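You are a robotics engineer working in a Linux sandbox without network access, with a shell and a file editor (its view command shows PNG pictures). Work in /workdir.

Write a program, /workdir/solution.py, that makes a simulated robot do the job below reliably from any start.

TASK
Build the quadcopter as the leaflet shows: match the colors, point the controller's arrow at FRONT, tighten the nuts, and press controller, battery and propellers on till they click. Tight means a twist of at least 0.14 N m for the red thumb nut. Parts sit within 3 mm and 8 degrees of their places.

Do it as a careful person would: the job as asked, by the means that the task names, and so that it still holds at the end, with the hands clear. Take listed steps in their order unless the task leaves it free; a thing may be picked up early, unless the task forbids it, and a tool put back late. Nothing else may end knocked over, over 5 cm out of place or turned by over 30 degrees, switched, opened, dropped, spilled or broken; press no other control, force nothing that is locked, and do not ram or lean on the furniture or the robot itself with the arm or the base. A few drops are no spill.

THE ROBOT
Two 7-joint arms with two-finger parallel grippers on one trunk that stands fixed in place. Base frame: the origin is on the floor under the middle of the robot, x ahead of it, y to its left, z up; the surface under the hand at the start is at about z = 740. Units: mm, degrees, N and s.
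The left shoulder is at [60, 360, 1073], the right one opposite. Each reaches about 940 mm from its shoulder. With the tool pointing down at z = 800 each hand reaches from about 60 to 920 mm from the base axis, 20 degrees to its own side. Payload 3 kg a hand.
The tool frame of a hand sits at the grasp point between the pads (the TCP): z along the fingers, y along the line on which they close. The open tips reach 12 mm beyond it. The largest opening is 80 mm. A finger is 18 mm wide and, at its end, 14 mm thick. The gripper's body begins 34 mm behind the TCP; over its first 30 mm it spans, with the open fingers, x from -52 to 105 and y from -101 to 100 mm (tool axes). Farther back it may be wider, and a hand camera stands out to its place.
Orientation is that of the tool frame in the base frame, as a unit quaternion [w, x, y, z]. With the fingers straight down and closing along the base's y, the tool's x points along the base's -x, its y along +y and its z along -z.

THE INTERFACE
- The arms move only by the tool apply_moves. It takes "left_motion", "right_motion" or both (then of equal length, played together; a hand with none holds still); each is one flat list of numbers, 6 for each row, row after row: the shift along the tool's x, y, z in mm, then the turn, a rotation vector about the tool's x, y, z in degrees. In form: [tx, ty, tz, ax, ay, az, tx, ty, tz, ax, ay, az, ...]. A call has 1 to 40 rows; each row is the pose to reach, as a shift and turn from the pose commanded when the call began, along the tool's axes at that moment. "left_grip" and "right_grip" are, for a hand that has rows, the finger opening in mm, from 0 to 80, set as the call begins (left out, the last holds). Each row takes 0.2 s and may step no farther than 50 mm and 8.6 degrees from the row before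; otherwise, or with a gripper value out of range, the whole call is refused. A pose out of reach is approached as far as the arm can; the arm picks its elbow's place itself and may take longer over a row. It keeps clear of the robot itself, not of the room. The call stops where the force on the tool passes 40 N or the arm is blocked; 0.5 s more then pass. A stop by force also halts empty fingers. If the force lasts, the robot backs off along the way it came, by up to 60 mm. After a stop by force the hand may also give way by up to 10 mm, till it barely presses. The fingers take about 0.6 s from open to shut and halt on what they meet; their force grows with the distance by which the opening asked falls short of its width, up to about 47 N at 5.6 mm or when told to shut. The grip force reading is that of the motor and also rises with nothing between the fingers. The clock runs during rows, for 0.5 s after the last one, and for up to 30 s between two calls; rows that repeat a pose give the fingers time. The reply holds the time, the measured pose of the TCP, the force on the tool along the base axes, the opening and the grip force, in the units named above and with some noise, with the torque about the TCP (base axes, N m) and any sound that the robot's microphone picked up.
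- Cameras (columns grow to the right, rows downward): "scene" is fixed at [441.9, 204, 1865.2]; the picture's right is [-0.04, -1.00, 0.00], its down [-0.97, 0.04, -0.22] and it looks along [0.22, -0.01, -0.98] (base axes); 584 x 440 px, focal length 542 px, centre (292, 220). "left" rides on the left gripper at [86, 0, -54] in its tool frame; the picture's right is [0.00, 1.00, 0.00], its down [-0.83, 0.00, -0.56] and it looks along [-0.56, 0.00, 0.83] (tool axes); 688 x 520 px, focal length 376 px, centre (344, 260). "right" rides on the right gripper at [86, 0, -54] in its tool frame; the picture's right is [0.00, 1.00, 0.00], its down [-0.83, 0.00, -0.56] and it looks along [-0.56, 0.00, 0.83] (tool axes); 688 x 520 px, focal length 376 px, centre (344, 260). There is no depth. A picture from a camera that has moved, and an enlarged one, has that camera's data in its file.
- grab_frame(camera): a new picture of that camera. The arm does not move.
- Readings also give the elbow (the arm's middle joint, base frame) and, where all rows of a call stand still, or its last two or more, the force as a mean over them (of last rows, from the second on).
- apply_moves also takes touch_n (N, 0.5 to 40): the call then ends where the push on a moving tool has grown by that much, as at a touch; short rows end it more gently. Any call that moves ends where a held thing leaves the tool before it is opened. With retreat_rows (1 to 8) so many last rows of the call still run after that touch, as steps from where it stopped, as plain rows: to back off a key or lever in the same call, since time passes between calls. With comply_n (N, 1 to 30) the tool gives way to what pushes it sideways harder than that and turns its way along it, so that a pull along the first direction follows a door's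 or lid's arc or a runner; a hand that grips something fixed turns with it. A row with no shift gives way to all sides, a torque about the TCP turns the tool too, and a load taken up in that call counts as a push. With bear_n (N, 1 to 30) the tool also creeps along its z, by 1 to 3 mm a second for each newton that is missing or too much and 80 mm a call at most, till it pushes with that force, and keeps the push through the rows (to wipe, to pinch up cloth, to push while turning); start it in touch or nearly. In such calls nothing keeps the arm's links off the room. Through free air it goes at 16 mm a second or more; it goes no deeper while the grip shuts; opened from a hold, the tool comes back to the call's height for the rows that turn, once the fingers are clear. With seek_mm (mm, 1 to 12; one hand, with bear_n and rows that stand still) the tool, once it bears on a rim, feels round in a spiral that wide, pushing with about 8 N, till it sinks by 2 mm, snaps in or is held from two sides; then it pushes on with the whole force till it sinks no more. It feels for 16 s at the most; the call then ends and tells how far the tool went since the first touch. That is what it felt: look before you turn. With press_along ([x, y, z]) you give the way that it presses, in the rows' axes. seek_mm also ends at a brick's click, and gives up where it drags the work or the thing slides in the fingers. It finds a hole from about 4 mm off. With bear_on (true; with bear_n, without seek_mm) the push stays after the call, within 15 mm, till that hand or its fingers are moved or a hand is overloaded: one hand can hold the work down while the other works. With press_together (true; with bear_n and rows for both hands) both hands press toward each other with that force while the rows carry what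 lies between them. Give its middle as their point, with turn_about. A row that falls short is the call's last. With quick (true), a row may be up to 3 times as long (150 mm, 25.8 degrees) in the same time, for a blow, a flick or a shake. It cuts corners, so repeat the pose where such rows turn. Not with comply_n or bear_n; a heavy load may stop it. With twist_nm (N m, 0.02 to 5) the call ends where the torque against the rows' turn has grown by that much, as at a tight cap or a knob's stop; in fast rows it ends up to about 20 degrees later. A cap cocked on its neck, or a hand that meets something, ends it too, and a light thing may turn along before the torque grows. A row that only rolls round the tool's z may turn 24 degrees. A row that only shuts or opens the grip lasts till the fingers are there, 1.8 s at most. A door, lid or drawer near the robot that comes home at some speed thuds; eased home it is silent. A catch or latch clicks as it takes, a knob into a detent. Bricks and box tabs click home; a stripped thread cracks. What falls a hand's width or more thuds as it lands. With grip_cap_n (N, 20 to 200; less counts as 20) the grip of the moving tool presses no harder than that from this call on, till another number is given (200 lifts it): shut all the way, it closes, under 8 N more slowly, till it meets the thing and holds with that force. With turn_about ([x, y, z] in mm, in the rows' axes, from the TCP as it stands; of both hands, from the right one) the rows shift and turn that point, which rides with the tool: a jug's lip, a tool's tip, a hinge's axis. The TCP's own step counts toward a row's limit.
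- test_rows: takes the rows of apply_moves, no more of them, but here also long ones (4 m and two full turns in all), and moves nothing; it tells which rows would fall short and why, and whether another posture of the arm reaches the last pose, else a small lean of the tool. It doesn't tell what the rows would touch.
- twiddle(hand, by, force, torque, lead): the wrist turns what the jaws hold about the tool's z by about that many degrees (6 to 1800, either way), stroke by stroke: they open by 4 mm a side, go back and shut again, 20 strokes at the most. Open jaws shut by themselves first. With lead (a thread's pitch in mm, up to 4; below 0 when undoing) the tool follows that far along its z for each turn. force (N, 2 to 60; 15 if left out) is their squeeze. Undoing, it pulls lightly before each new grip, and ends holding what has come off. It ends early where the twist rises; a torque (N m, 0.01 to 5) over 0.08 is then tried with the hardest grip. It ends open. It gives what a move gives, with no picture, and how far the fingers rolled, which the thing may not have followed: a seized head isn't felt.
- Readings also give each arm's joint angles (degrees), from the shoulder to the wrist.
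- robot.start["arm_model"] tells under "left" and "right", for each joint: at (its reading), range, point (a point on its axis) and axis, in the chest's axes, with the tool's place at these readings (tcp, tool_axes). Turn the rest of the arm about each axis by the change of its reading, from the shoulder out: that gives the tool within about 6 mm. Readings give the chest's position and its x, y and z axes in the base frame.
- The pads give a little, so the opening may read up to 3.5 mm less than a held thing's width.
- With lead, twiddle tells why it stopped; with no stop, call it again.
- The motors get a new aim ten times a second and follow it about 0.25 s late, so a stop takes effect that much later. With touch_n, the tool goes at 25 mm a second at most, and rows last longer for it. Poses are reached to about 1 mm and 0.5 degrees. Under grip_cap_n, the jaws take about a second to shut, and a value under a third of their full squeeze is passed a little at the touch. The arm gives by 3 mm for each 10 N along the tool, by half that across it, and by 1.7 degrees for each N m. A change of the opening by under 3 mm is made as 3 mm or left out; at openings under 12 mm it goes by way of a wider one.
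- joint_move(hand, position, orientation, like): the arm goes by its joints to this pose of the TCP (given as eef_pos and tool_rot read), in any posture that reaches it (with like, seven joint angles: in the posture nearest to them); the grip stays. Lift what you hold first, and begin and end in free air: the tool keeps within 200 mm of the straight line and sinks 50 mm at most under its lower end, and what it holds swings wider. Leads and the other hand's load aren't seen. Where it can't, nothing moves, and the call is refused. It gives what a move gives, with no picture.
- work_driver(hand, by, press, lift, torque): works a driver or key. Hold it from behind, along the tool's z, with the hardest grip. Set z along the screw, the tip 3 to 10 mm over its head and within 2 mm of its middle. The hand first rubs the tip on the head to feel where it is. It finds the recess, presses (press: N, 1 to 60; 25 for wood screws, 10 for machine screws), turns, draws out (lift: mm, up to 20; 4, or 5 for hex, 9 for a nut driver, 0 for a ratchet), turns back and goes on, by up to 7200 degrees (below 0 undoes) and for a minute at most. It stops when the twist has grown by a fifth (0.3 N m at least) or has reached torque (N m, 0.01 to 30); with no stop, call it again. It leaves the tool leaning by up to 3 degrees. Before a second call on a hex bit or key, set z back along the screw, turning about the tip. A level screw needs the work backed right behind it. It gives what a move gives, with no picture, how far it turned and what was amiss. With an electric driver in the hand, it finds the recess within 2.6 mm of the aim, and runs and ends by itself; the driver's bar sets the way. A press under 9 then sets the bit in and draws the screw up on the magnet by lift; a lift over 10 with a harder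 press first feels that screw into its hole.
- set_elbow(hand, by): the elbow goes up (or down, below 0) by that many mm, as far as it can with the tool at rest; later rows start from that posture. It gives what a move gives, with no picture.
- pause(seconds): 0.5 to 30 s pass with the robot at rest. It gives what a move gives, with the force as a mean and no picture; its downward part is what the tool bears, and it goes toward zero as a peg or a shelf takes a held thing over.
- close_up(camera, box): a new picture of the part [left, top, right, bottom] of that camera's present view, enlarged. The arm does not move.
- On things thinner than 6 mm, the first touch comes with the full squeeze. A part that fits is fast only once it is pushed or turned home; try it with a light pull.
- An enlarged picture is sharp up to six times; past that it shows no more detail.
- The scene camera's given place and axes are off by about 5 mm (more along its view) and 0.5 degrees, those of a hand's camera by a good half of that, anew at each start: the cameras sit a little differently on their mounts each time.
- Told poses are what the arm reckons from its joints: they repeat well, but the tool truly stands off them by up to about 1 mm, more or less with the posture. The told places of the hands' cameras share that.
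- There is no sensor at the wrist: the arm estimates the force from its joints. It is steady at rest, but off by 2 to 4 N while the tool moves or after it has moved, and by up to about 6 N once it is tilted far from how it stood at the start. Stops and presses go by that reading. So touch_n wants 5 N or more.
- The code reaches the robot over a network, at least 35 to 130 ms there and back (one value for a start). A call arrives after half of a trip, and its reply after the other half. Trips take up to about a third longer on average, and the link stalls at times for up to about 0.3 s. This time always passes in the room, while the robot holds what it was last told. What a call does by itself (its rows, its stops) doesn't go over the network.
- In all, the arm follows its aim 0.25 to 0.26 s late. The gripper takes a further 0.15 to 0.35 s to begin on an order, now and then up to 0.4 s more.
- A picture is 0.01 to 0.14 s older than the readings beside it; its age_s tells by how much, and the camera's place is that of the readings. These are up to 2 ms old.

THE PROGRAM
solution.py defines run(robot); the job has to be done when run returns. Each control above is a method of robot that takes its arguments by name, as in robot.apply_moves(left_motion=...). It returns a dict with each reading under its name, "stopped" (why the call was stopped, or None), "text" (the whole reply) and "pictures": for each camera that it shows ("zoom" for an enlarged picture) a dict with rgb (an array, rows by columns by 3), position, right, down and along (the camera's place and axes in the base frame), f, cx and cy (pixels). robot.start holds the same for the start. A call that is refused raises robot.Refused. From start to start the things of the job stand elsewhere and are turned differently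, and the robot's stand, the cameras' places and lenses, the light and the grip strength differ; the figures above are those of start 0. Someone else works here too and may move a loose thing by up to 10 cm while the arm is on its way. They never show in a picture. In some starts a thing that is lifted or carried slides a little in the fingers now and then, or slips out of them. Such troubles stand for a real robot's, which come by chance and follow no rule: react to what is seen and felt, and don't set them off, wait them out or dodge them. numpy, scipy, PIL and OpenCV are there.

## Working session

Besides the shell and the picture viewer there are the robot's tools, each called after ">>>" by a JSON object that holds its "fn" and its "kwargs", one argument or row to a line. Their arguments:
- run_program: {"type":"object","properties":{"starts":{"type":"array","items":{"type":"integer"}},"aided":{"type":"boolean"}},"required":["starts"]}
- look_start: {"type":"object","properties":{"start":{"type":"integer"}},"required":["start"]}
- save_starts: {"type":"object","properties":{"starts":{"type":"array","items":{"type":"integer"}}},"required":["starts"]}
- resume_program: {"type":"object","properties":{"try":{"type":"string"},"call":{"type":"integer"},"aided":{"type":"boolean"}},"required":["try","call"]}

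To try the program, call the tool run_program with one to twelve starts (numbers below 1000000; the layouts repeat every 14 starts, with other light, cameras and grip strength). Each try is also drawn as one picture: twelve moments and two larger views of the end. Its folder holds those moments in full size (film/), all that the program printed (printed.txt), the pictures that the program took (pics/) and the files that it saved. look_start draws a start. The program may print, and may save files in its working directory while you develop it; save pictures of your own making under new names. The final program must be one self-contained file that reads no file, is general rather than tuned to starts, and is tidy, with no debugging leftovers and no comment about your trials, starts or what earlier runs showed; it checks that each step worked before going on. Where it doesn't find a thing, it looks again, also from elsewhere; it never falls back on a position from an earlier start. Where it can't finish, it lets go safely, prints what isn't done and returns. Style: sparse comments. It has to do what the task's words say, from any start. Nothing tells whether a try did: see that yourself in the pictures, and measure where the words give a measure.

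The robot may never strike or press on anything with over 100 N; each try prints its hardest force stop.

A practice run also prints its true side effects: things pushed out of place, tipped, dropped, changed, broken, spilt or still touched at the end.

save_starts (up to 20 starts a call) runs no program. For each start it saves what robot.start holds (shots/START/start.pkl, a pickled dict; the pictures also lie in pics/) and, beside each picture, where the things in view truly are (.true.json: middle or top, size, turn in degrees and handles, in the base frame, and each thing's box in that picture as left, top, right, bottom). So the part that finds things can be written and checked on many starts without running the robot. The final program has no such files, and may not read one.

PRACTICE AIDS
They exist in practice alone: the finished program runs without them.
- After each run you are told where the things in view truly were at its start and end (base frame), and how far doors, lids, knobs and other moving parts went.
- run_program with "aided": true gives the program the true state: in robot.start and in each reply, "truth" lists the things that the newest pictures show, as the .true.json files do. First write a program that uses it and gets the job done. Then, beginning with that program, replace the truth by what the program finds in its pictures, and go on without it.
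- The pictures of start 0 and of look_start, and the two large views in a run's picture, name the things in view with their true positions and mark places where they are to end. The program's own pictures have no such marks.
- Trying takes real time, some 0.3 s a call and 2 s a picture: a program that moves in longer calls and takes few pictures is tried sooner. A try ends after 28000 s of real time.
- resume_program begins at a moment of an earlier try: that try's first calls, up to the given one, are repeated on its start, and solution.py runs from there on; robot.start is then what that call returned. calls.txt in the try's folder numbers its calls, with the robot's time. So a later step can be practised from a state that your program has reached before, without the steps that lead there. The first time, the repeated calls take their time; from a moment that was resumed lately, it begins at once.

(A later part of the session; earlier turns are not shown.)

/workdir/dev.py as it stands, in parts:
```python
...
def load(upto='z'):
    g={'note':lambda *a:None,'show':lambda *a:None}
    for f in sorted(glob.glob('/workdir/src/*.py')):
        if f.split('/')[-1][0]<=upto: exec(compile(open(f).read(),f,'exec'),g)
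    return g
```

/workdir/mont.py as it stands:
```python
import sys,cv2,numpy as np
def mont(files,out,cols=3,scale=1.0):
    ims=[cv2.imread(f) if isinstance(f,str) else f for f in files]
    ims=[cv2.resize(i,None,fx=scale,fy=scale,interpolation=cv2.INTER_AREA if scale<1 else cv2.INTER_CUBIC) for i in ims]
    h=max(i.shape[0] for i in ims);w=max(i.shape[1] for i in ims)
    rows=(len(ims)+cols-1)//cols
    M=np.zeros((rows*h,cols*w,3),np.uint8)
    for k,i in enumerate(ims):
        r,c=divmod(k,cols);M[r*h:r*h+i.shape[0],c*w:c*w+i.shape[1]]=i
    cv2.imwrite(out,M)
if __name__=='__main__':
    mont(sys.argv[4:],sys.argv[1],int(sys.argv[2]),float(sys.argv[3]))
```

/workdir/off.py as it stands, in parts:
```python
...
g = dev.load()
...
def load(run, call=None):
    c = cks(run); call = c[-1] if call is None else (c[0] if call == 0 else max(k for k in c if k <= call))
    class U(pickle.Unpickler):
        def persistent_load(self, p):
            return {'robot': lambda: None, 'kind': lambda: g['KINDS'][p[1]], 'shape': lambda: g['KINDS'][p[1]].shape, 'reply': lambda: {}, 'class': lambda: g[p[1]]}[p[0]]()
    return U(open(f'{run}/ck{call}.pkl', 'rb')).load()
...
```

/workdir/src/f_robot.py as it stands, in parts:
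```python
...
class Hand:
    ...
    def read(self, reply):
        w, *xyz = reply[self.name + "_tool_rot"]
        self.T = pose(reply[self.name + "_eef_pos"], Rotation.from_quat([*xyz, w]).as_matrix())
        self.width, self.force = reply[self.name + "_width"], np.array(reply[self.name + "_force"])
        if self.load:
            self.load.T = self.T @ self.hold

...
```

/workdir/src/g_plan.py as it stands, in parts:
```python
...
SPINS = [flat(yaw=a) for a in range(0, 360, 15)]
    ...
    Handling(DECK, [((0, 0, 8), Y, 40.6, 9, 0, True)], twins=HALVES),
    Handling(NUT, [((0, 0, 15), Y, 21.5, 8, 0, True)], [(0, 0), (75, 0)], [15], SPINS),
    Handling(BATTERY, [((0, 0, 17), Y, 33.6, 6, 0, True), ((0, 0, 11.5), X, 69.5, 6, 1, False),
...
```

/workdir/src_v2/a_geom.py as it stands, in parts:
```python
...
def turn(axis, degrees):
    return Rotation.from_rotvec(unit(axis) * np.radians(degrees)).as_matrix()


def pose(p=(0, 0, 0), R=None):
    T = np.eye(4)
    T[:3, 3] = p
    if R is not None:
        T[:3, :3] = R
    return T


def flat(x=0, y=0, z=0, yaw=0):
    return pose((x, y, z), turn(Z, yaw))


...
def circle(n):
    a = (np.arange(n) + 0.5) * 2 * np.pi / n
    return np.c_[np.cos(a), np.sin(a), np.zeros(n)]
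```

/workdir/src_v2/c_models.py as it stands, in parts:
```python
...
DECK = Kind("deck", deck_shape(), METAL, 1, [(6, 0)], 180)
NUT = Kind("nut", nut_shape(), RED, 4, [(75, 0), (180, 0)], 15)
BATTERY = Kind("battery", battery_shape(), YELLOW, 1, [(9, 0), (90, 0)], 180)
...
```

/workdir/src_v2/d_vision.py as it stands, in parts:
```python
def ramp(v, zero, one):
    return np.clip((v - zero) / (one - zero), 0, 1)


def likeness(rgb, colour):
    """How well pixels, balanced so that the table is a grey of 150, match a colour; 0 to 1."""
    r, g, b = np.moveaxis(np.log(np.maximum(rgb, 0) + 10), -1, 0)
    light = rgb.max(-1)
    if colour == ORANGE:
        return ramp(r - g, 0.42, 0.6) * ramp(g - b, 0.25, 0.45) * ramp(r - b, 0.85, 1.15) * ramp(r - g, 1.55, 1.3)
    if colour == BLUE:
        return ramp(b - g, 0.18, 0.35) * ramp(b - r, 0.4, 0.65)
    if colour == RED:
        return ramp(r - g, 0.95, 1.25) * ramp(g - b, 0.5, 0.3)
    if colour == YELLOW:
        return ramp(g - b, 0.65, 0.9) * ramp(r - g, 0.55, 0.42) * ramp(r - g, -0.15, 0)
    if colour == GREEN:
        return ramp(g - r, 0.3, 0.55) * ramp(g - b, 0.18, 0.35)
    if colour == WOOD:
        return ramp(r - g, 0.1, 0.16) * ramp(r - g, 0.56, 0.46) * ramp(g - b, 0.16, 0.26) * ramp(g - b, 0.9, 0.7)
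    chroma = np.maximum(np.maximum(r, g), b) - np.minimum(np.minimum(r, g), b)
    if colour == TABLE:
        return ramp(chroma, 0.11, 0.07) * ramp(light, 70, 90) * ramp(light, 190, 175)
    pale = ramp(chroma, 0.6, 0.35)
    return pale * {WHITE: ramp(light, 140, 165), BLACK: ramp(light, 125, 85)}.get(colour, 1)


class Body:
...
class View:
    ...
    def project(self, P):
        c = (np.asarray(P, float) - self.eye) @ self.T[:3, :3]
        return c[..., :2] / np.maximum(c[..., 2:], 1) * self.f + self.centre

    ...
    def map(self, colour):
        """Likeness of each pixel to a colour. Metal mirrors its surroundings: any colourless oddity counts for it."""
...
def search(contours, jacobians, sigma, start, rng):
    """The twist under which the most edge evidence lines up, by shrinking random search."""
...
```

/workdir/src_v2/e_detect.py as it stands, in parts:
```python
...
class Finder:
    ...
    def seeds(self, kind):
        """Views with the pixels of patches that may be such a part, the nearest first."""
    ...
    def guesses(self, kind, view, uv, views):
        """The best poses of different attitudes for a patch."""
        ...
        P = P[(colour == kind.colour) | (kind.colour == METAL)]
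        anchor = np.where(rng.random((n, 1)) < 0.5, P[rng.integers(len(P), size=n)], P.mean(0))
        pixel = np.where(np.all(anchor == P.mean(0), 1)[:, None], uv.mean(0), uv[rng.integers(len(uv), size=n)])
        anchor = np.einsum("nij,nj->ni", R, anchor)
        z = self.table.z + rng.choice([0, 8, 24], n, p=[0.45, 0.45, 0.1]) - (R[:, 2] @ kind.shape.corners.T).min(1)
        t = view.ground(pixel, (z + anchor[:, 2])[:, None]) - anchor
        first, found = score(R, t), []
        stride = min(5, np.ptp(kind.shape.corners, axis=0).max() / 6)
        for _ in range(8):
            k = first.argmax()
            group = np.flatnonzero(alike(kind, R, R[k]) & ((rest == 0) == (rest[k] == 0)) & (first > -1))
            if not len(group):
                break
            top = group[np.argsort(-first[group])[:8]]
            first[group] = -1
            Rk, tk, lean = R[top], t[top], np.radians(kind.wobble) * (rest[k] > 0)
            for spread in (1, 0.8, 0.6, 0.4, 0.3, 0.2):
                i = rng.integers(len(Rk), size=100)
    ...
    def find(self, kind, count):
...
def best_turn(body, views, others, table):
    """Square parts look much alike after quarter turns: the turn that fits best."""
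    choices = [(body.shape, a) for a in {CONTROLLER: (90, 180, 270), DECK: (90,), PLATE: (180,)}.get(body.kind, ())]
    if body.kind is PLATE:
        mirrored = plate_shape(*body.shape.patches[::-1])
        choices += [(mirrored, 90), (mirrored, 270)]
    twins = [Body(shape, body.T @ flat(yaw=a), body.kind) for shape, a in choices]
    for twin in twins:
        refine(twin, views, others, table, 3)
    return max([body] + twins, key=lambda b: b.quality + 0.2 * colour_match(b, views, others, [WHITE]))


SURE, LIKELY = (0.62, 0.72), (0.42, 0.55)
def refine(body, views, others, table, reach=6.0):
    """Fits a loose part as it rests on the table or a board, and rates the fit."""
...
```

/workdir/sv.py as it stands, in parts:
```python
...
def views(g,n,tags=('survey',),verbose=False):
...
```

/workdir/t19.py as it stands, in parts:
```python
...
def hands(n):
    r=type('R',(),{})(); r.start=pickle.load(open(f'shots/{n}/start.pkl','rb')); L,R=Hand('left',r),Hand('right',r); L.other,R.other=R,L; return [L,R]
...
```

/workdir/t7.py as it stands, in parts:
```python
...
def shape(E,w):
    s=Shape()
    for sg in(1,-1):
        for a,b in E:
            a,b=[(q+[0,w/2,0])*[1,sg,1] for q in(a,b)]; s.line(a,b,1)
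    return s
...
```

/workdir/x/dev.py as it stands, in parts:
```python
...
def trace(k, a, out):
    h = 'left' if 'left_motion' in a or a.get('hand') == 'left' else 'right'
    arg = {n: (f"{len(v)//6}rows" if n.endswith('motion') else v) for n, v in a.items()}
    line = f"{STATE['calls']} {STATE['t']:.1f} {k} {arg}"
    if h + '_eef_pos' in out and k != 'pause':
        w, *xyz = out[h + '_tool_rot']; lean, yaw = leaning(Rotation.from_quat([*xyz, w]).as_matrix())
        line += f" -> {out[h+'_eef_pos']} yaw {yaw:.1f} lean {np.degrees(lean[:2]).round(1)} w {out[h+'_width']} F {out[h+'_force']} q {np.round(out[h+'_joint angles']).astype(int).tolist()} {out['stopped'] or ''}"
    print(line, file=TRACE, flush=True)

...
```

>>> {"fn": "resume_program", "kwargs": {
  "try": "021_start33",
  "call": 113
}}

```text
start 33: the program ran to its end; ended at 190 s after 3 calls; force stops 0; side effects: none; picture: runs/024_start33/film.png
truly, at the start (base frame, mm): quadcopter belly plate middle [694.0, -29.0, 773.0], turned -175.0 degrees; orange motor arm middle [772.0, 366.0, 777.0], turned -1.0 degrees; deck spacer middle [777.0, 443.0, 750.0], turned -151.0 degrees; blue motor arm middle [771.0, 308.0, 777.0], turned -1.0 degrees; deck spacer middle [611.0, 340.0, 758.0], turned 122.0 degrees; orange motor arm middle [739.0, 155.0, 768.0], turned 0.0 degrees; deck spacer middle [651.0, 364.0, 758.0], turned -108.0 degrees; blue motor arm middle [770.0, 250.0, 777.0], turned -1.0 degrees; deck spacer middle [759.0, 407.0, 758.0], turned 125.0 degrees; battery deck middle [646.0, -265.0, 754.0], turned -87.0 degrees; orange propeller middle [778.0, -309.0, 757.0], turned 3.0 degrees; red thumb nut middle [679.0, -403.0, 758.0], turned -87.0 degrees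; blue propeller middle [775.0, -251.0, 757.0], turned 3.0 degrees; red thumb nut middle [680.0, -443.0, 758.0], turned -162.0 degrees; orange propeller middle [781.0, -367.0, 757.0], turned 3.0 degrees; red thumb nut middle [625.0, -406.0, 758.0], turned -87.0 degrees
truly, at the end (base frame, mm): quadcopter belly plate middle [640.0, 0.0, 773.0], turned -90.0 degrees; orange motor arm middle [772.0, 366.0, 777.0], turned -1.0 degrees; deck spacer middle [777.0, 443.0, 750.0], turned -151.0 degrees; blue motor arm middle [692.0, 52.0, 770.0], turned 45.0 degrees; deck spacer middle [611.0, 340.0, 758.0], turned 122.0 degrees; orange motor arm middle [739.0, 155.0, 768.0], turned 0.0 degrees; deck spacer middle [651.0, 364.0, 758.0], turned -108.0 degrees; blue motor arm middle [770.0, 250.0, 777.0], turned -1.0 degrees; deck spacer middle [759.0, 407.0, 758.0], turned 125.0 degrees; battery deck middle [646.0, -265.0, 754.0], turned -87.0 degrees; orange propeller middle [778.0, -309.0, 757.0], turned 3.0 degrees; red thumb nut middle [679.0, -403.0, 758.0], turned -87.0 degrees; blue propeller middle [775.0, -251.0, 757.0], turned 3.0 degrees; red thumb nut middle [680.0, -443.0, 758.0], turned -162.0 degrees; orange propeller middle [781.0, -367.0, 757.0], turned 3.0 degrees; red thumb nut middle [625.0, -406.0, 758.0], turned -87.0 degrees
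```

```bash
cd /workdir && sed -n '95,120p' runs/021_start33/calls.txt | tr '\n' ';'; echo; head -3 runs/021_start33/calls.txt; grep -c test_rows runs/021_start33/calls.txt; wc -l runs/021_start33/calls.txt; tail -2 runs/021_start33/dev.txt | cut -c1-100; cat runs/023_start33/calls.txt | tail -22 | tr '\n' ';'
```

```text
95 165.8 s close_up;96 167.0 s apply_moves;97 168.0 s apply_moves;98 169.4 s apply_moves;99 172.3 s apply_moves;100 173.3 s apply_moves;101 174.9 s apply_moves;102 175.0 s grab_frame;103 175.1 s close_up;104 176.4 s pause;105 176.7 s test_rows;106 180.5 s apply_moves;107 180.6 s grab_frame;108 182.4 s apply_moves;109 185.7 s apply_moves;110 186.8 s apply_moves;111 188.2 s apply_moves;112 188.3 s test_rows;113 192.5 s apply_moves;114 193.6 s pause;115 193.8 s test_rows;116 198.0 s apply_moves;117 199.1 s apply_moves;118 200.3 s apply_moves;119 201.9 s apply_moves;120 203.0 s pause;
1 0.1 s test_rows
2 2.9 s apply_moves
3 3.0 s test_rows
257
831 runs/021_start33/calls.txt
[831 1357s 1471 c243]    said ['stops so far: 1, the hardest at 40 N']
[831 1357s 1471 c243] END mem 581
100 173.3 s apply_moves;101 174.9 s apply_moves;102 175.0 s grab_frame;103 175.1 s close_up;104 176.4 s pause;105 184.3 s test_rows;106 187.8 s apply_moves;107 187.9 s grab_frame;108 189.7 s apply_moves;109 192.9 s apply_moves;110 194.1 s apply_moves;111 195.5 s apply_moves;112 195.7 s test_rows;113 199.8 s apply_moves;114 200.9 s pause;115 201.1 s test_rows;116 205.2 s apply_moves;117 206.3 s apply_moves;118 207.6 s apply_moves;119 209.2 s apply_moves;120 210.3 s pause;121 211.4 s pause;
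```

```bash
cd /workdir && tail -14 runs/024_start33/calls.txt | tr '\n' ';'; python3 mont.py v/m.png 3 0.75 runs/024_start33/look_left.png runs/024_start33/look_right.png runs/024_start33/look_scene.png
```

```text
103 175.1 s close_up;104 176.4 s pause;105 176.7 s test_rows;106 180.5 s apply_moves;107 180.6 s grab_frame;108 182.4 s apply_moves;109 185.7 s apply_moves;110 186.8 s apply_moves;111 188.2 s apply_moves;112 188.3 s test_rows;113 189.6 s apply_moves;114 189.7 s grab_frame;115 189.8 s grab_frame;116 189.9 s grab_frame;
```

View /workdir/v/m.png

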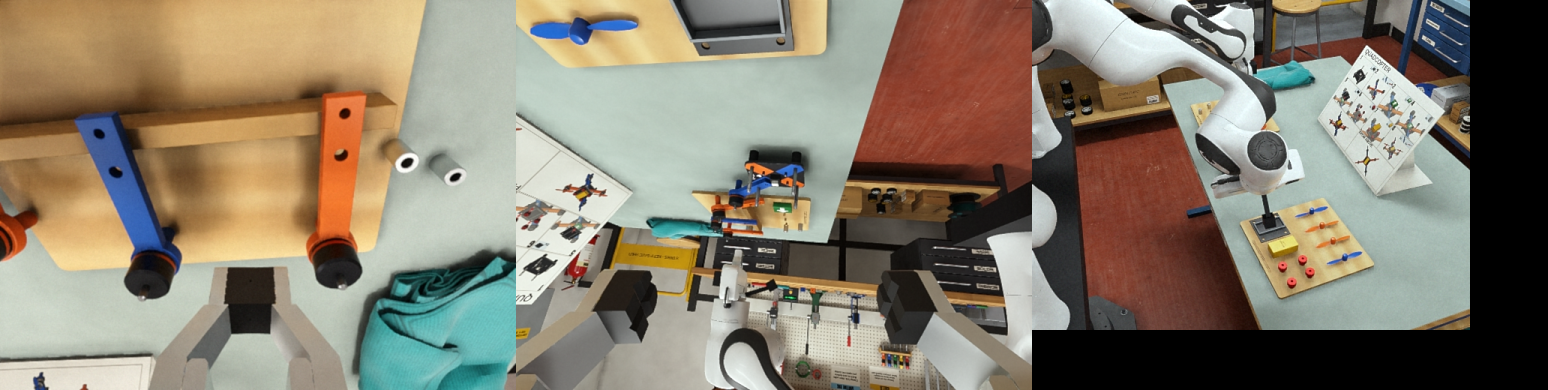

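```bash
cd /workdir
grep -v "   test\|stops so" runs/021_start29/dev.txt | awk '/plan controller/{f=1} f' | grep -v "  reg\|  hold" | head -75 | cut -c1-200
```

```text
[203 334s 393 c53] plan controller left 0.3 True [647. 193. 753.] 0 39.4 tilts 0 0
[208 344s 399 c53]   pick controller 0.83 [ 0.7  1.7  0.3 -0.  -0.  -0. ]
[211 350s 403 c53]   grip 39.3 39.4 [ 0.3  0.4  0.1  0.2 -0.   0. ]
[225 370s 428 c54]   in [-0.05  0.06  2.2  -0.2   0.36 -0.27] [-0.6  1.2  1.4]
[226 372s 432 c54]   press 15 [ 0.47 -0.31  2.2 ] [-4.1  3.5 14.3] 
[227 374s 435 c54]    said ['heard: snap']
[227 374s 435 c54]   press 30 [ 0.07 -0.09  1.2 ] [-13.   10.4  31.5] snap
[232 379s 441 c55]   check 0.8 [-0.1 -0.1  1.1] 1.0
[233 380s 445 c57] plan spacer left 0.8 True [670. 268. 757.] 0 12.9 tilts 0 0
[236 387s 449 c57]   pick spacer 0.79 [0.8 0.3 0.  0.  0.  0. ]
[239 393s 453 c57]   grip 12.0 12.9 [ 0.1 -0.7 -0.4 -0.2 -0.3  0.1]
[251 406s 472 c58]   in [-0.77 -0.33 -0.16  0.03  0.28 -0.  ] [-1.1  1.6  4.8]
[255 409s 476 c59]   check 0.86 [ 0.6  0.6 -0.3] 0.2
[256 411s 479 c61] plan spacer left 0.8 True [688. 236. 757.] 0 12.9 tilts 0 0
[259 416s 482 c61]   pick spacer 0.76 [ 1.   0.4 -0.   0.   0.   0. ]
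[262 422s 486 c61]   grip 12.0 12.9 [ 0.1 -0.5 -0.7  0.4  0.1 -0.1]
[274 437s 508 c62]   in [ 0.06 -0.32 -0.05 -0.22  0.09  0.  ] [-0.4  2.   6.7]
[278 440s 513 c62]   check 0.73 [-0.4 -0.3 -0.2] 0.3
[279 442s 514 c63] plan spacer left 1.0 True [613. 300. 757.] 0 12.9 tilts 0 0
[282 447s 518 c64]   pick spacer 0.73 [-1.7 -0.8  0.1 -0.   0.  -0. ]
[285 453s 522 c64]   grip 11.7 12.9 [ 0.  -0.9  0.1  0.3  0.  -0.2]
[297 468s 543 c64]   in [-0.53  0.33  0.12  0.21  0.31 -0.  ] [-0.7  2.6  5.7]
[301 472s 548 c65]   check 0.77 [ 0.3 -0.3 -0. ] 0.4
[302 474s 550 c66] plan spacer left 1.1 True [608. 355. 757.] 0 12.9 tilts 0 0
[305 478s 553 c66]   pick spacer 0.94 [ 0.4 -1.5  0.   0.   0.   0. ]
[308 485s 557 c66]   grip 12.0 12.9 [ 0.   0.7 -0.  -0.  -0.4 -0.2]
[320 499s 579 c67]   in [ 0.75  0.37 -0.26  0.03 -0.44  0.  ] [1.2 1.2 3.9]
[324 502s 584 c68]   check 0.69 [ 0.  -0.3 -0.2] 0.5
[325 504s 585 c68] plan deck right 0.1 True [ 626. -246.  754.] 0 40.6 tilts 0 0
[330 517s 594 c68]   pick deck 0.86 [ 0.3  0.3 -0.7 -0.  -0.   0.2]
[333 523s 600 c68]   grip 39.9 40.6 [ 0.3  0.1 -0.4 -0.2  0.1  0.1]
[347 543s 627 c69]   in [-0.78  0.46  0.05  0.08 -0.08  0.22] [-1.2 -0.6  1.8]
[351 546s 631 c70]   check 0.83 [-0.6  0.4 -0.1] 0.0
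[352 547s 634 c71] plan nut right 0.0 True [ 679. -402.  757.] 0 21.5 tilts 0 0
[355 553s 637 c71]   pick nut 0.74 [ 0.  -0.3  0.1  0.  -0.  -0. ]
[358 559s 642 c71]   grip 20.4 21.5 [-0.2 -0.1  0.4 -0.1 -0.1 -0.3]
[367 566s 653 c71]    said ['heard: thud', 'stopped (left hand): the held thing left the tool; the commanded pose is now the measured one']
[367 566s 653 c71]    unwind [-38.6, 27.0, 59.5, 112.6, -28.1, 56.2, -12.8] [ 637.2 -196.3  976.4]
[370 572s 658 c72] TROUBLE the nut has shifted in the fingers
[383 585s 668 c72]    unwind [5.2, 5.2, -22.0, 119.9, 2.6, 55.2, -18.0] [ 596.7 -517.8 1023.1]
[412 620s 699 c72]    unwind [-59.0, 17.7, 75.6, 119.1, -20.3, 58.0, -121.8] [ 606.4 -236.8 1023.1]
[428 634s 717 c76]    unwind [84.9, 10.4, -63.5, 119.8, 11.4, 55.8, 50.2] [ 573.8 -137.1 1023. ]
[434 642s 724 c77] examine nut [ 679. -145.  755.] []
[434 642s 725 c77] survey [] ['nut']
[435 645s 728 c79] plan nut right 0.0 True [ 679. -452.  758.] 0 21.5 tilts 0 0
[438 649s 731 c79]   pick nut 0.84 [-0.5 -0.7  0.   0.  -0.  -0. ]
[441 655s 735 c79]   grip 21.0 21.5 [-0.4  0.2  0.3 -0.  -0.5 -0.3]
[455 674s 762 c79]    unwind [-41.5, 71.1, 100.6, 114.2, -68.6, 91.3, -134.9] [ 532.5  -58.8 1023.5]
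[465 683s 780 c80]   in [-0.35  0.55  6.67 -0.04  0.19  0.  ] [-0.6  1.  -0.8]
[469 686s 786 c81]   check 0.56 [ 0.6 -0.2  5.8] 0.4
[470 688s 787 c81] plan nut right 0.1 True [ 625. -451.  758.] 0 21.5 tilts 0 0
[478 697s 795 c81]    unwind [68.1, 34.5, -86.3, 117.6, 38.4, 65.5, 63.9] [ 612.4 -449.1 1023.5]
[481 700s 798 c82]   pick nut 0.83 [ 0.5 -0.8 -0.   0.   0.   0. ]
[484 706s 803 c82]   grip 20.7 21.5 [-0.5  0.1  0.2  0.4  0.2  0.2]
[493 716s 818 c82]    unwind [-45.6, 71.8, 100.8, 113.9, -69.0, 92.1, -139.3] [ 554.3  -96.6 1023.2]
[504 727s 838 c83]   in [-0.01 -0.05  6.01 -0.02 -0.12 -0.  ] [ 1.7 -0.4  0.3]
[508 730s 844 c84]   check 0.57 [ 0.8 -0.5  6.3] 0.2
[509 732s 846 c84] plan nut right 0.1 True [ 626. -402.  758.] 0 21.5 tilts 0 0
[512 738s 850 c84]   pick nut 0.73 [ 0.5  0.5  0.  -0.  -0.   0. ]
[515 744s 854 c84]   grip 21.0 21.5 [ 0.2 -0.  -0.5  0.3  0.3  0.1]
[527 757s 877 c85]   in [ 0.44  0.21  6.51 -0.17 -0.12 -0.  ] [-0.3 -1.2  1.6]
[531 760s 883 c86]   check 0.52 [ 0.1 -0.2  6.4] 0.8
[532 762s 884 c86] TROUBLE no nut was found
[545 774s 895 c86]    unwind [5.1, 5.2, -21.8, 120.0, 2.4, 55.1, -18.0] [ 597.1 -517.3 1022.7]
[579 814s 935 c90]    unwind [83.5, 10.2, -62.1, 119.6, 11.0, 55.9, 50.3] [ 574.5 -137.5 1023.4]
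[585 821s 943 c91] examine nut [ 678. -145.  755.] []
[585 821s 943 c92] survey [] ['nut']
[586 824s 945 c92] TROUBLE no nut was found
[623 864s 985 c96]    unwind [86.0, 11.1, -64.7, 119.7, 12.1, 56.0, 49.7] [ 573.7 -137.5 1022.5]
[629 871s 992 c97] examine nut [ 678. -145.  755.] []
[629 871s 993 c98] survey [] ['nut']
[630 874s 994 c98] TROUBLE no nut was found
[662 909s 1026 c98]    unwind [-58.8, 17.5, 75.4, 119.1, -20.1, 58.0, -122.0] [ 606.5 -236.9 1023.4]
[678 924s 1046 c102]    unwind [85.2, 10.4, -63.8, 119.8, 11.3, 56.0, 50.1] [ 573.5 -137.5 1023.6]
[684 931s 1054 c103] examine nut [ 678. -145.  755.] []
```

```bash
cd /workdir && grep -v "   test\|stops so" runs/021_start29/dev.txt | grep -B12 -A8 "nut has shifted" | cut -c1-200; for s in 32 38; do echo == $s; grep -v "   test\|stops so" runs/021_start$s/dev.txt | grep -B3 -A2 "TROUBLE the nut\|TROUBLE the orange\|TROUBLE the left hand was\|TROUBLE joint" | cut -c1-220; done
```

```text
[339 534s 614 c68]   hold [ 0.2  0.1 -0.2 -0.1 -0.  -0. ]
[343 537s 618 c69]   reg [0.69, 0.68] [0.89, 0.75] [ 0.5 -0.2 -0.3 -0.  -0.  -0. ]
[343 537s 618 c69]   hold [-0.  -0.   0.   0.1 -0.   0. ]
[347 543s 627 c69]   in [-0.78  0.46  0.05  0.08 -0.08  0.22] [-1.2 -0.6  1.8]
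[351 546s 631 c70]   reg [0.73, 0.74] [0.86, 0.79] [-0.5  0.5  0.3  0.2  0.1  0.2]
[351 546s 631 c70]   check 0.83 [-0.6  0.4 -0.1] 0.0
[352 547s 634 c71] plan nut right 0.0 True [ 679. -402.  757.] 0 21.5 tilts 0 0
[355 553s 637 c71]   pick nut 0.74 [ 0.  -0.3  0.1  0.  -0.  -0. ]
[358 559s 642 c71]   grip 20.4 21.5 [-0.2 -0.1  0.4 -0.1 -0.1 -0.3]
[367 566s 653 c71]    said ['heard: thud', 'stopped (left hand): the held thing left the tool; the commanded pose is now the measured one']
[367 566s 653 c71]    unwind [-38.6, 27.0, 59.5, 112.6, -28.1, 56.2, -12.8] [ 637.2 -196.3  976.4]
[370 572s 658 c72]   reg [0.75] [0.0] [-1.2 -0.5 -0.4 -0.3  0.  -0. ]
[370 572s 658 c72] TROUBLE the nut has shifted in the fingers
[383 585s 668 c72]    unwind [5.2, 5.2, -22.0, 119.9, 2.6, 55.2, -18.0] [ 596.7 -517.8 1023.1]
[412 620s 699 c72]    unwind [-59.0, 17.7, 75.6, 119.1, -20.3, 58.0, -121.8] [ 606.4 -236.8 1023.1]
[420 625s 706 c73]   reg [0.74, 0.71] [] [ 1.7 -0.2  1.1  0.  -0.4  0. ]
[428 634s 717 c76]    unwind [84.9, 10.4, -63.5, 119.8, 11.4, 55.8, 50.2] [ 573.8 -137.1 1023. ]
[434 642s 724 c77] examine nut [ 679. -145.  755.] []
[434 642s 725 c77] survey [] ['nut']
[435 645s 728 c79] plan nut right 0.0 True [ 679. -452.  758.] 0 21.5 tilts 0 0
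[438 649s 731 c79]   pick nut 0.84 [-0.5 -0.7  0.   0.  -0.  -0. ]
== 32
[243 437s 509 c71] plan blue arm left 0.3 True [673. 630. 759.] 14 17.8 tilts 7 7
[246 440s 511 c71]   pick blue arm 0.81 [ 1.   0.5 -0.2 -0.2 -0.3  0. ]
[249 446s 516 c71]   grip 17.2 17.8 [-0.9 -0.4  0.4 -0.1 -0.  -0.3]
[259 456s 529 c71] TROUBLE joint_move was refused: it found no way there; nothing moved
[263 460s 534 c71]   hold [-0.3  0.   0.2  0.1  0.5 -0.3]
[265 464s 538 c71]   put 1.2 [-0.8  0.4  1.8] 14
--
[428 698s 787 c88]   grip 12.0 12.9 [ 0.4  0.1  0.2  0.5  0.1 -0.3]
[437 705s 798 c88]    said ['heard: thud', 'stopped (left hand): the held thing left the tool; the commanded pose is now the measured one']
[437 705s 798 c88]    unwind [-32.3, 20.8, 35.4, 103.1, -13.1, 60.3, 7.4] [ 693.6  364.2 1018.8]
[439 712s 802 c88] TROUBLE the left hand was stopped: it fell short
[470 748s 836 c89]   reg [0.76, 0.75] [] [-0.9  0.7  0.7 -0.  -0.   0. ]
[470 748s 839 c92] survey [] []
--
[501 808s 908 c95]   pick spacer 0.9 [ 2.1  1.1  0.1  0.  -0.  -0. ]
[504 814s 913 c95]   grip 12.0 12.9 [ 0.6  0.1  0.3 -0.2  0.2  0.1]
[507 818s 918 c95]    said ['stopped in row 10 (left hand): the held thing left the tool; the commanded pose is now the measured one']
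[507 818s 918 c95] TROUBLE the left hand was stopped: stopped in row 10 (left hand): the held thing left the tool; the commanded pose is now the measured one
[538 858s 953 c97]   reg [0.71, 0.72] [] [ 0.4  0.3  0.2 -0.   0.1  0. ]
[538 858s 955 c99] survey [] []
--
[643 1015s 1150 c111]   check 0.64 [-0.   0.2  6.1] 0.4
[644 1017s 1152 c111] plan nut right 0.1 True [ 631. -299.  757.] 0 21.5 tilts 0 0
[652 1026s 1160 c111]    unwind [24.7, 5.1, -19.1, 119.8, 2.4, 55.3, 52.6] [ 616.7 -301.2 1023.6]
[655 1030s 1163 c112] TROUBLE the nut is not where it was
[689 1072s 1198 c112]    unwind [-58.7, 17.8, 75.4, 119.0, -20.3, 58.1, -121.8] [ 606.2 -236.1 1022.8]
[697 1078s 1205 c113]   reg [0.74, 0.75] [] [ 0.8  1.1  1.1  0.1  0.1 -0.1]
== 38
[164 250s 323 c63]   pick blue arm 0.78 [-0.3  0.4 -0.3  0.1  0.5  0.1]
[167 256s 326 c63]   grip 17.2 17.8 [-0.   0.  -0.5  0.1  0.2  0.2]
[168 257s 327 c63]    said ['stopped in row 4 (left hand): the held thing left the tool; the commanded pose is now the measured one']
[168 257s 327 c63] TROUBLE the left hand was stopped: stopped in row 4 (left hand): the held thing left the tool; the commanded pose is now the measured one
[207 296s 363 c64]   reg [0.77, 0.8] [] [ 0.1 -0.9  1.2  0.1 -0.  -0. ]
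[207 296s 368 c69] survey [('orange a', 0.71, 97), ('nut', 0.6, 0)] []
[208 303s 371 c69] plan blue arm left 2.4 True [773. 484. 759.] 14 17.8 tilts 7 7
[214 306s 375 c69]   pick blue arm 0.84 [-0.1 -0.1  0.2 -0.2 -0.1 -0. ]
[217 312s 379 c69]   grip 17.2 17.8 [ 0.2  0.   0.3  0.4 -0.1  0.2]
[227 322s 392 c69] TROUBLE joint_move was refused: it found no way there; nothing moved
[231 326s 396 c69]   hold [-0.1  0.  -0.2 -0.   0.1  0.2]
[233 329s 399 c69]   put 1.0 [0.9 1.9 0.6] 14
--
 [615.07  73.19 786.93]]
[937 1229s 1460 c147]   reg [0.71] [] [ 0.6 -0.7 -0.6  0.1 -0.  -0.1]
[940 1236s 1466 c147]   grip 30.2 27.6 [ 0.1  0.   0.3  0.2 -0.1  0.2]
[940 1236s 1466 c147] TROUBLE the orange arm is not in the fingers as it should be
[972 1273s 1499 c148]    unwind [-58.5, 18.0, 75.5, 118.9, -20.3, 58.2, -121.4] [ 605.7 -234.  1023. ]
[980 1278s 1505 c149]   reg [0.74, 0.76] [] [-0.5  0.2  0.9 -0.1 -0.1  0. ]
--
 [615.37  72.82 787.02]]
[989 1297s 1519 c151]   reg [0.71] [] [ 0.3 -0.6 -0.9  0.1  0.1 -0.1]
[992 1303s 1524 c151]   grip 30.2 27.6 [-0.5 -0.6  0.6  0.3 -0.   0.1]
[992 1303s 1524 c151] TROUBLE the orange arm is not in the fingers as it should be
[1021 1334s 1555 c152]   reg [0.71, 0.68] [] [-0.5  0.8 -0.2 -0.  -0.   0.2]
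[1021 1334s 1559 c157] survey [('orange p', 0.59, 0)] []
```

```bash
cd /workdir && ls runs/021_start29/s04[23]* runs/021_start32/s065*; python3 - <<'E'
import cv2,glob,numpy as np
a=cv2.imread(glob.glob('/workdir/runs/021_start29/s0434_exam*')[0]); b=cv2.imread(glob.glob('/workdir/runs/021_start32/s0655_pick*')[0])
cv2.imwrite('/workdir/v/m.png',cv2.resize(np.hstack([a,b]),None,fx=.7,fy=.7,interpolation=cv2.INTER_AREA))
E
```

```text
runs/021_start29/s0420_reg.jpg
runs/021_start29/s0434_exam.jpg
runs/021_start29/s0434_survey.jpg
runs/021_start29/s0438_pick.jpg
runs/021_start32/s0655_pick.jpg
```

View /workdir/v/m.png

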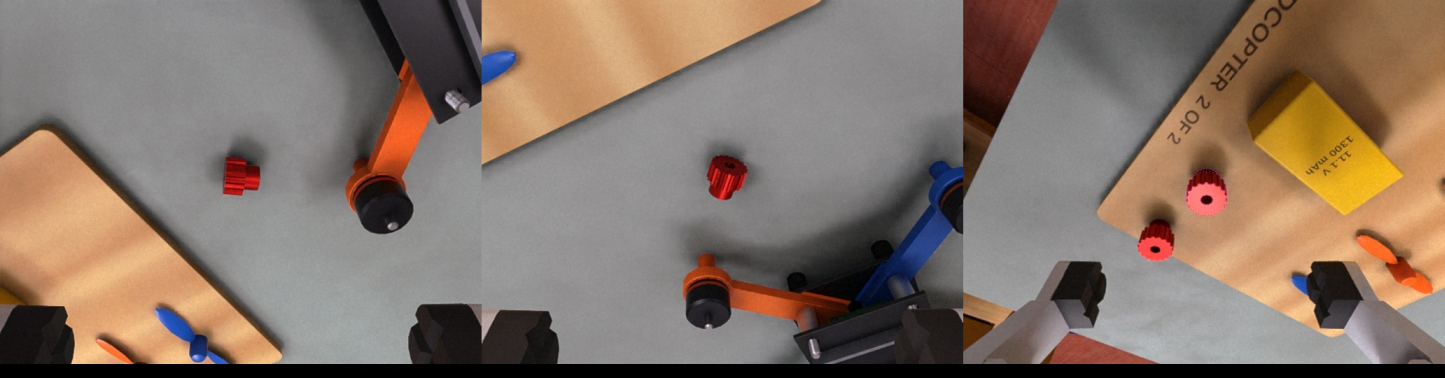

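```bash
cd /workdir && cat >> off.py <<'E'
import json
from PIL import Image
def pics(run):
    """call number -> picture file, from calls.txt"""
    calls = [int(l.split()[0]) for l in open(run + '/calls.txt') if 'grab_frame' in l or 'close_up' in l]
    files = sorted(glob.glob(run + '/pics/*.png'), key=lambda f: int(os.path.basename(f).split('_')[0]))
    files = [f for f in files if not os.path.basename(f).startswith('000_')]
    return dict(zip(calls[::-1], files[::-1]))
def tools(run, upto):
    """both hands' poses and widths after a call, from trace.txt"""
    out = {}
    for l in open(run + '/trace.txt'):
        if int(l.split()[0]) > upto: break
        m = re.search(r"-> \[(.*?)\] yaw (\S+) lean \[(.*?)\] w (\S+)", l)
        if m:
            R = g['twist'](np.r_[0, 0, 0, [float(v) for v in m[3].split()], 0])[:3, :3] @ g['turn'](g['Z'], float(m[2])) @ g['DOWN']
            out['left' if 'left' in l[:l.index('->')] else 'right'] = g['pose']([float(v) for v in m[1].split(',')], R), float(m[4])
    return out
def view(run, job, call):
    f = pics(run)[call]; j = json.load(open(f[:-3] + 'json'))
    name = re.search(r"'camera': '(\w+)'", [l for l in open(run + '/trace.txt') if l.startswith(f'{call} ')][0])[1]
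    for h in job.hands: h.T, h.width = tools(run, call).get(h.name, (h.T, h.width))
    return job.hands[name == 'right'].view(dict(rgb=np.array(Image.open(f).convert('RGB')), f=j['f'], cx=j['cx'], cy=j['cy']))
E
python3 - <<'E'
import off, json
p=off.pics('runs/021_start29'); k=[c for c in sorted(p) if 420<c<440]; print([(c,p[c]) for c in k]); print(open(p[434][:-3]+'json').read())
E
```

```text
[(431, 'runs/021_start29/pics/472_zoom.png'), (434, 'runs/021_start29/pics/475_zoom.png'), (438, 'runs/021_start29/pics/479_right.png')]
{"position": [624.9, -280.6, 968.9], "right": [-0.8974, 0.4376, 0.0566], "down": [0.3899, 0.7263, 0.5661], "along": [0.2066, 0.5301, -0.8224], "f": 645.1, "cx": 344.9, "cy": 264.3, "age_s": 0.125}
```

```bash
cd /workdir && cat > t24.py <<'E'
import off, json, numpy as np, cv2
from PIL import Image
g=off.g; run='runs/021_start29'
job=off.load(run,435); h=job.hands[1]; p=off.pics(run)
def cam(c):
    j=json.load(open(p[c][:-3]+'json')); R=g['Rotation'].from_matrix(np.c_[j['right'],j['down'],j['along']]).as_matrix()
    return g['pose'](j['position'],R), dict(rgb=np.array(Image.open(p[c]).convert('RGB')),f=j['f'],cx=j['cx'],cy=j['cy'])
T2=h.T; C2,_=cam(434); views=[]
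for c in (431,434):
    C,pic=cam(c); h.T=C@np.linalg.inv(C2)@T2; views.append(h.view(pic))
g['note']=lambda *a: print(*a)
F=g['Finder'](views,job.table,job.frame+job.loose); N=g['NUT']
print([(P,len(uv)) for v,uv,P in F.seeds(N)])
found=F.find(N,1); print([(b.middle,b.quality) for b in found])
v,uv,P=F.seeds(N)[0] if not found else (None,)*3
if not found:
    bs=[g['Body'](N.shape,T,N) for T in F.guesses(N,v,uv,views)]
    for b in bs: print(g['tilt'](b.T),b.middle); g['refine'](b,views,[],job.table); print('  ',g['tilt'](b.T),b.middle,b.quality,g['colour_match'](b,views,[],range(1,7)))
    found=[max(bs,key=lambda b:b.quality)]
off.draw(views,found,'v/m.png',crop=60,scale=4)
E
cat >> off.py <<'E'
def draw(views, bodies, path, crop=None, scale=1, others=()):
    import cv2
    ims = []
    for v in views:
        im = cv2.resize(np.clip(v.rgb * 0.95, 0, 255).astype(np.uint8)[..., ::-1], None, fx=scale, fy=scale, interpolation=cv2.INTER_CUBIC)
        for b in bodies:
            c = g['Contour'](b, v, list(bodies) + list(others), 1)
            for u in c.uv if c.count else []: cv2.circle(im, tuple(np.rint((u + 0.5) * scale - 0.5).astype(int).tolist()), int(scale > 1.5), (0, 255, 255), -1)
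        if crop:
            x, y = (np.clip(v.project(bodies[0].middle), crop, v.size - crop) * scale).astype(int); r = int(crop * scale)
            im = im[y - r:y + r, x - r:x + r]
        ims.append(im)
    H = min(i.shape[0] for i in ims)
    cv2.imwrite(path, np.hstack([i[:H] for i in ims]))
E
python3 t24.py
```

```text
[(array([ 675.81, -147.27,  754.66]), 2473), (array([ 673.8 , -141.23,  754.66]), 2020)]
    nut [ 677. -143.  751.] [(171, 0.27), (60, 0.23), (0, 0.22), (64, 0.17), (62, 0.25), (49, 0.23), (171, 0.27)]
    nut [ 681. -144.  746.] [(172, 0.22), (50, 0.2), (0, 0.21), (51, 0.25), (64, 0.18), (51, 0.25)]
[]
162.02044443551418 [ 678.78 -142.6   748.31]
   169.10263982088728 [ 676.61 -142.72  751.63] 0.20250840535153103 0.8504624111285619
0.0 [ 677.3  -141.7   738.69]
   0.00036823189068857726 [ 675.83 -143.36  749.57] 0.2277742256086267 0.6954980126546071
55.987044442116506 [ 683.14 -141.59  745.68]
   58.63314982476691 [ 681.44 -141.69  745.11] 0.2121158250186833 0.9436606521365402
48.006478091845366 [ 681.52 -139.63  745.12]
   57.17669208518285 [ 680.12 -139.51  743.41] 0.192112830241012 0.9353531186748326
48.74978529753399 [ 683.67 -143.49  745.99]
   49.0934046418157 [ 680.63 -143.69  745.  ] 0.22720344309480323 0.8123222265733819
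```

View /workdir/v/m.png

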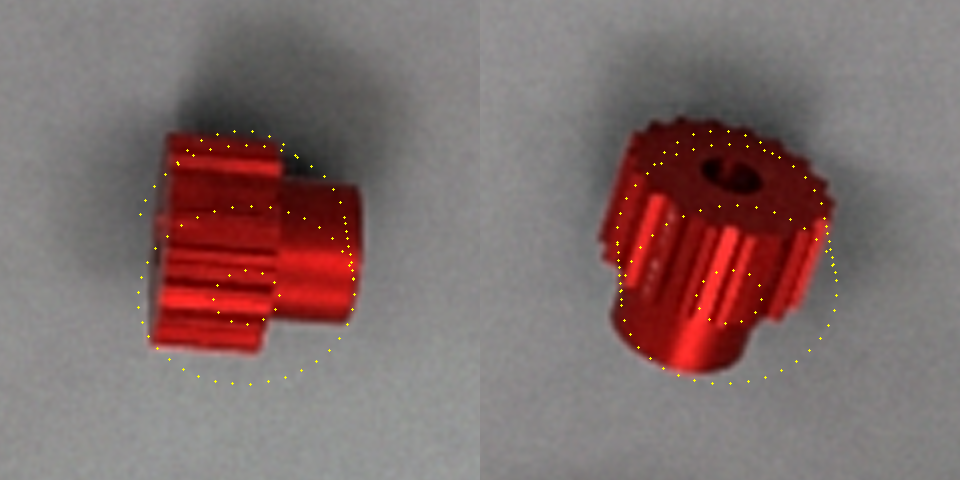

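```bash
cd /workdir && cat > ed.py <<'E'
def sub(path, a, b):
    path = path if '/' in path else [f for f in __import__('glob').glob('/workdir/src/*.py') if f.split('/')[-1].startswith(path + '_')][0]
    s = open(path).read(); assert s.count(a) == 1, (path, s.count(a), a); open(path, 'w').write(s.replace(a, b))
def between(path, a, b, new):
    """replaces from the start of a up to the start of b"""
    path = path if '/' in path else [f for f in __import__('glob').glob('/workdir/src/*.py') if f.split('/')[-1].startswith(path + '_')][0]
    s = open(path).read(); assert s.count(a) == 1, (path, s.count(a), a); i = s.index(a); j = s.index(b, i + 1) if b else len(s)
    open(path, 'w').write(s[:i] + new + s[j:])
E
python3 - <<'E'
from ed import *
sub('c','[(75, 0), (180, 0)], 15)','[(90, 0), (68, 0), (180, 0)], 15, 1)')
sub('g','[(0, 0), (75, 0)], [15], SPINS','[(0, 0), (90, 0)], [15], SPINS')
sub('d','''        return ramp(r - g, 0.95, 1.25) * ramp(g - b, 0.5, 0.3)
''','''        glare = ramp(r - g, 0.3, 0.45) * ramp(np.abs(g - b), 0.17, 0.1) * ramp(light, 170, 210)
        return np.maximum(ramp(r - g, 0.95, 1.25) * ramp(g - b, 0.5, 0.3), glare)
''')
sub('e','for _ in range(8):\n            k = first','for _ in range(14 if kind is NUT else 8):\n            k = first')
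E
python3 t24.py; python3 - <<'E'
import off, numpy as np
from PIL import Image
run='runs/021_start32'; job=off.load(run,644); p=off.pics(run); g=off.g
v=job.hands[1].view(dict(rgb=np.array(Image.open(p[655]).convert('RGB')),f=376,cx=344,cy=260))
print(v.rgb[280:292:3,335:365:6].round().reshape(-1,3)[::3].tolist()); print(v.map(g['RED'])[262:300:3,325:370:3].round(1))
E
```

```text
[(array([ 675.82, -147.23,  754.66]), 2481), (array([ 673.8 , -141.23,  754.66]), 2021)]
    nut [ 679. -143.  750.] [(179, 0.27), (65, 0.17), (0, 0.23), (69, 0.17), (66, 0.33), (66, 0.33)]
    nut [ 679. -143.  750.] [(177, 0.22), (66, 0.18), (0, 0.22), (66, 0.3), (65, 0.15), (66, 0.3)]
[]
176.1526571443398 [ 678.29 -142.54  747.97]
   176.0495494603806 [ 677.25 -141.72  750.23] 0.2664765194986044 0.8692184535320687
0.0 [ 677.08 -142.59  741.59]
   0.0002281812895502389 [ 675.77 -143.52  749.54] 0.2197360161058181 0.7008109968131367
67.70027200704558 [ 683.49 -142.46  748.28]
   67.62809693588164 [ 678.87 -142.96  750.22] 0.16783348282783273 0.7260047262659948
63.59228247500381 [ 683.64 -141.52  747.22]
   63.484243814647435 [ 679.07 -142.98  750.59] 0.15245288382187933 0.7389347976639604
66.84796615044071 [ 683.25 -142.33  748.28]
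   66.73316248714704 [ 678.83 -142.9   750.29] 0.1740289538128674 0.7152629816917863
[[305.0, 135.0, 131.0], [165.0, 67.0, 67.0], [60.0, 0.0, 0.0], [312.0, 130.0, 128.0], [47.0, 3.0, 1.0], [312.0, 136.0, 135.0], [94.0, 18.0, 18.0]]
[[0.  0.8 0.8 1.  1.  1.  1.  1.  1.  1.  0.3 1.  0.5 0.6 0.9]
 [0.2 1.  1.  1.  1.  1.  1.  1.  1.  1.  1.  1.  0.6 1.  0.9]
 [1.  1.  1.  1.  1.  1.  1.  1.  1.  1.  1.  1.  1.  1.  1. ]
 [0.3 1.  1.  1.  1.  1.  1.  1.  1.  1.  1.  1.  1.  1.  1. ]
 [1.  1.  1.  1.  1.  1.  1.  1.  1.  1.  1.  1.  1.  1.  1. ]
 [1.  1.  1.  1.  1.  1.  1.  1.  1.  1.  1.  1.  1.  1.  1. ]
 [1.  1.  1.  1.  1.  1.  0.3 1.  1.  0.  1.  1.  1.  1.  1. ]
 [1.  1.  1.  1.  1.  0.  1.  1.  1.  1.  0.1 1.  1.  1.  1. ]
 [1.  1.  1.  1.  1.  0.6 1.  1.  1.  1.  0.5 1.  1.  1.  1. ]
 [1.  1.  1.  1.  1.  1.  1.  1.  1.  1.  1.  1.  1.  1.  1. ]
 [1.  1.  1.  1.  1.  1.  1.  1.  1.  1.  1.  1.  1.  1.  1. ]
 [1.  1.  1.  1.  1.  1.  1.  1.  1.  1.  1.  1.  1.  1.  1. ]
 [0.3 1.  1.  1.  1.  1.  1.  1.  1.  1.  1.  1.  1.  1.  1. ]]
```

```bash
cd /workdir && python3 - <<'E'
from ed import *
sub('e','for _ in range(14 if kind is NUT else 8):','for _ in range(8):')
sub('e','''    """Square parts look much alike after quarter turns: the turn that fits best."""''','''    """Square parts look much alike after quarter turns, and a nut in any attitude: the turn that fits best."""''')
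sub('e','''    twins = [Body(shape, body.T @ flat(yaw=a), body.kind) for shape, a in choices]
''','''    twins = [Body(shape, body.T @ flat(yaw=a), body.kind) for shape, a in choices]
    if body.kind is NUT and body.quality < SURE[0]:
        twins = [Body(body.shape, pose(body.middle, turn(Z, a) @ R) @ pose(-body.shape.middle), NUT)
                 for R in NUT.rests[1:3] for a in range(0, 360, 30)]
''')
sub('e',"refine(twin, views, others, table, 3)","refine(twin, views, others, table, 4)")
E
time python3 t24.py
```

```text
[(array([ 675.82, -147.23,  754.66]), 2481), (array([ 673.8 , -141.23,  754.66]), 2021)]
    nut [ 678. -143.  750.] [(179, 0.27), (65, 0.17), (0, 0.23), (69, 0.17), (66, 0.33), (90, 0.54)]
    nut [ 677. -142.  750.] [(177, 0.3), (65, 0.14), (0, 0.21), (66, 0.31), (68, 0.12), (90, 0.54)]
[(array([ 677.11, -142.46,  750.02]), np.float64(0.5439275160921553))]
real	0m3.199s
user	0m3.099s
sys	0m0.108s
```

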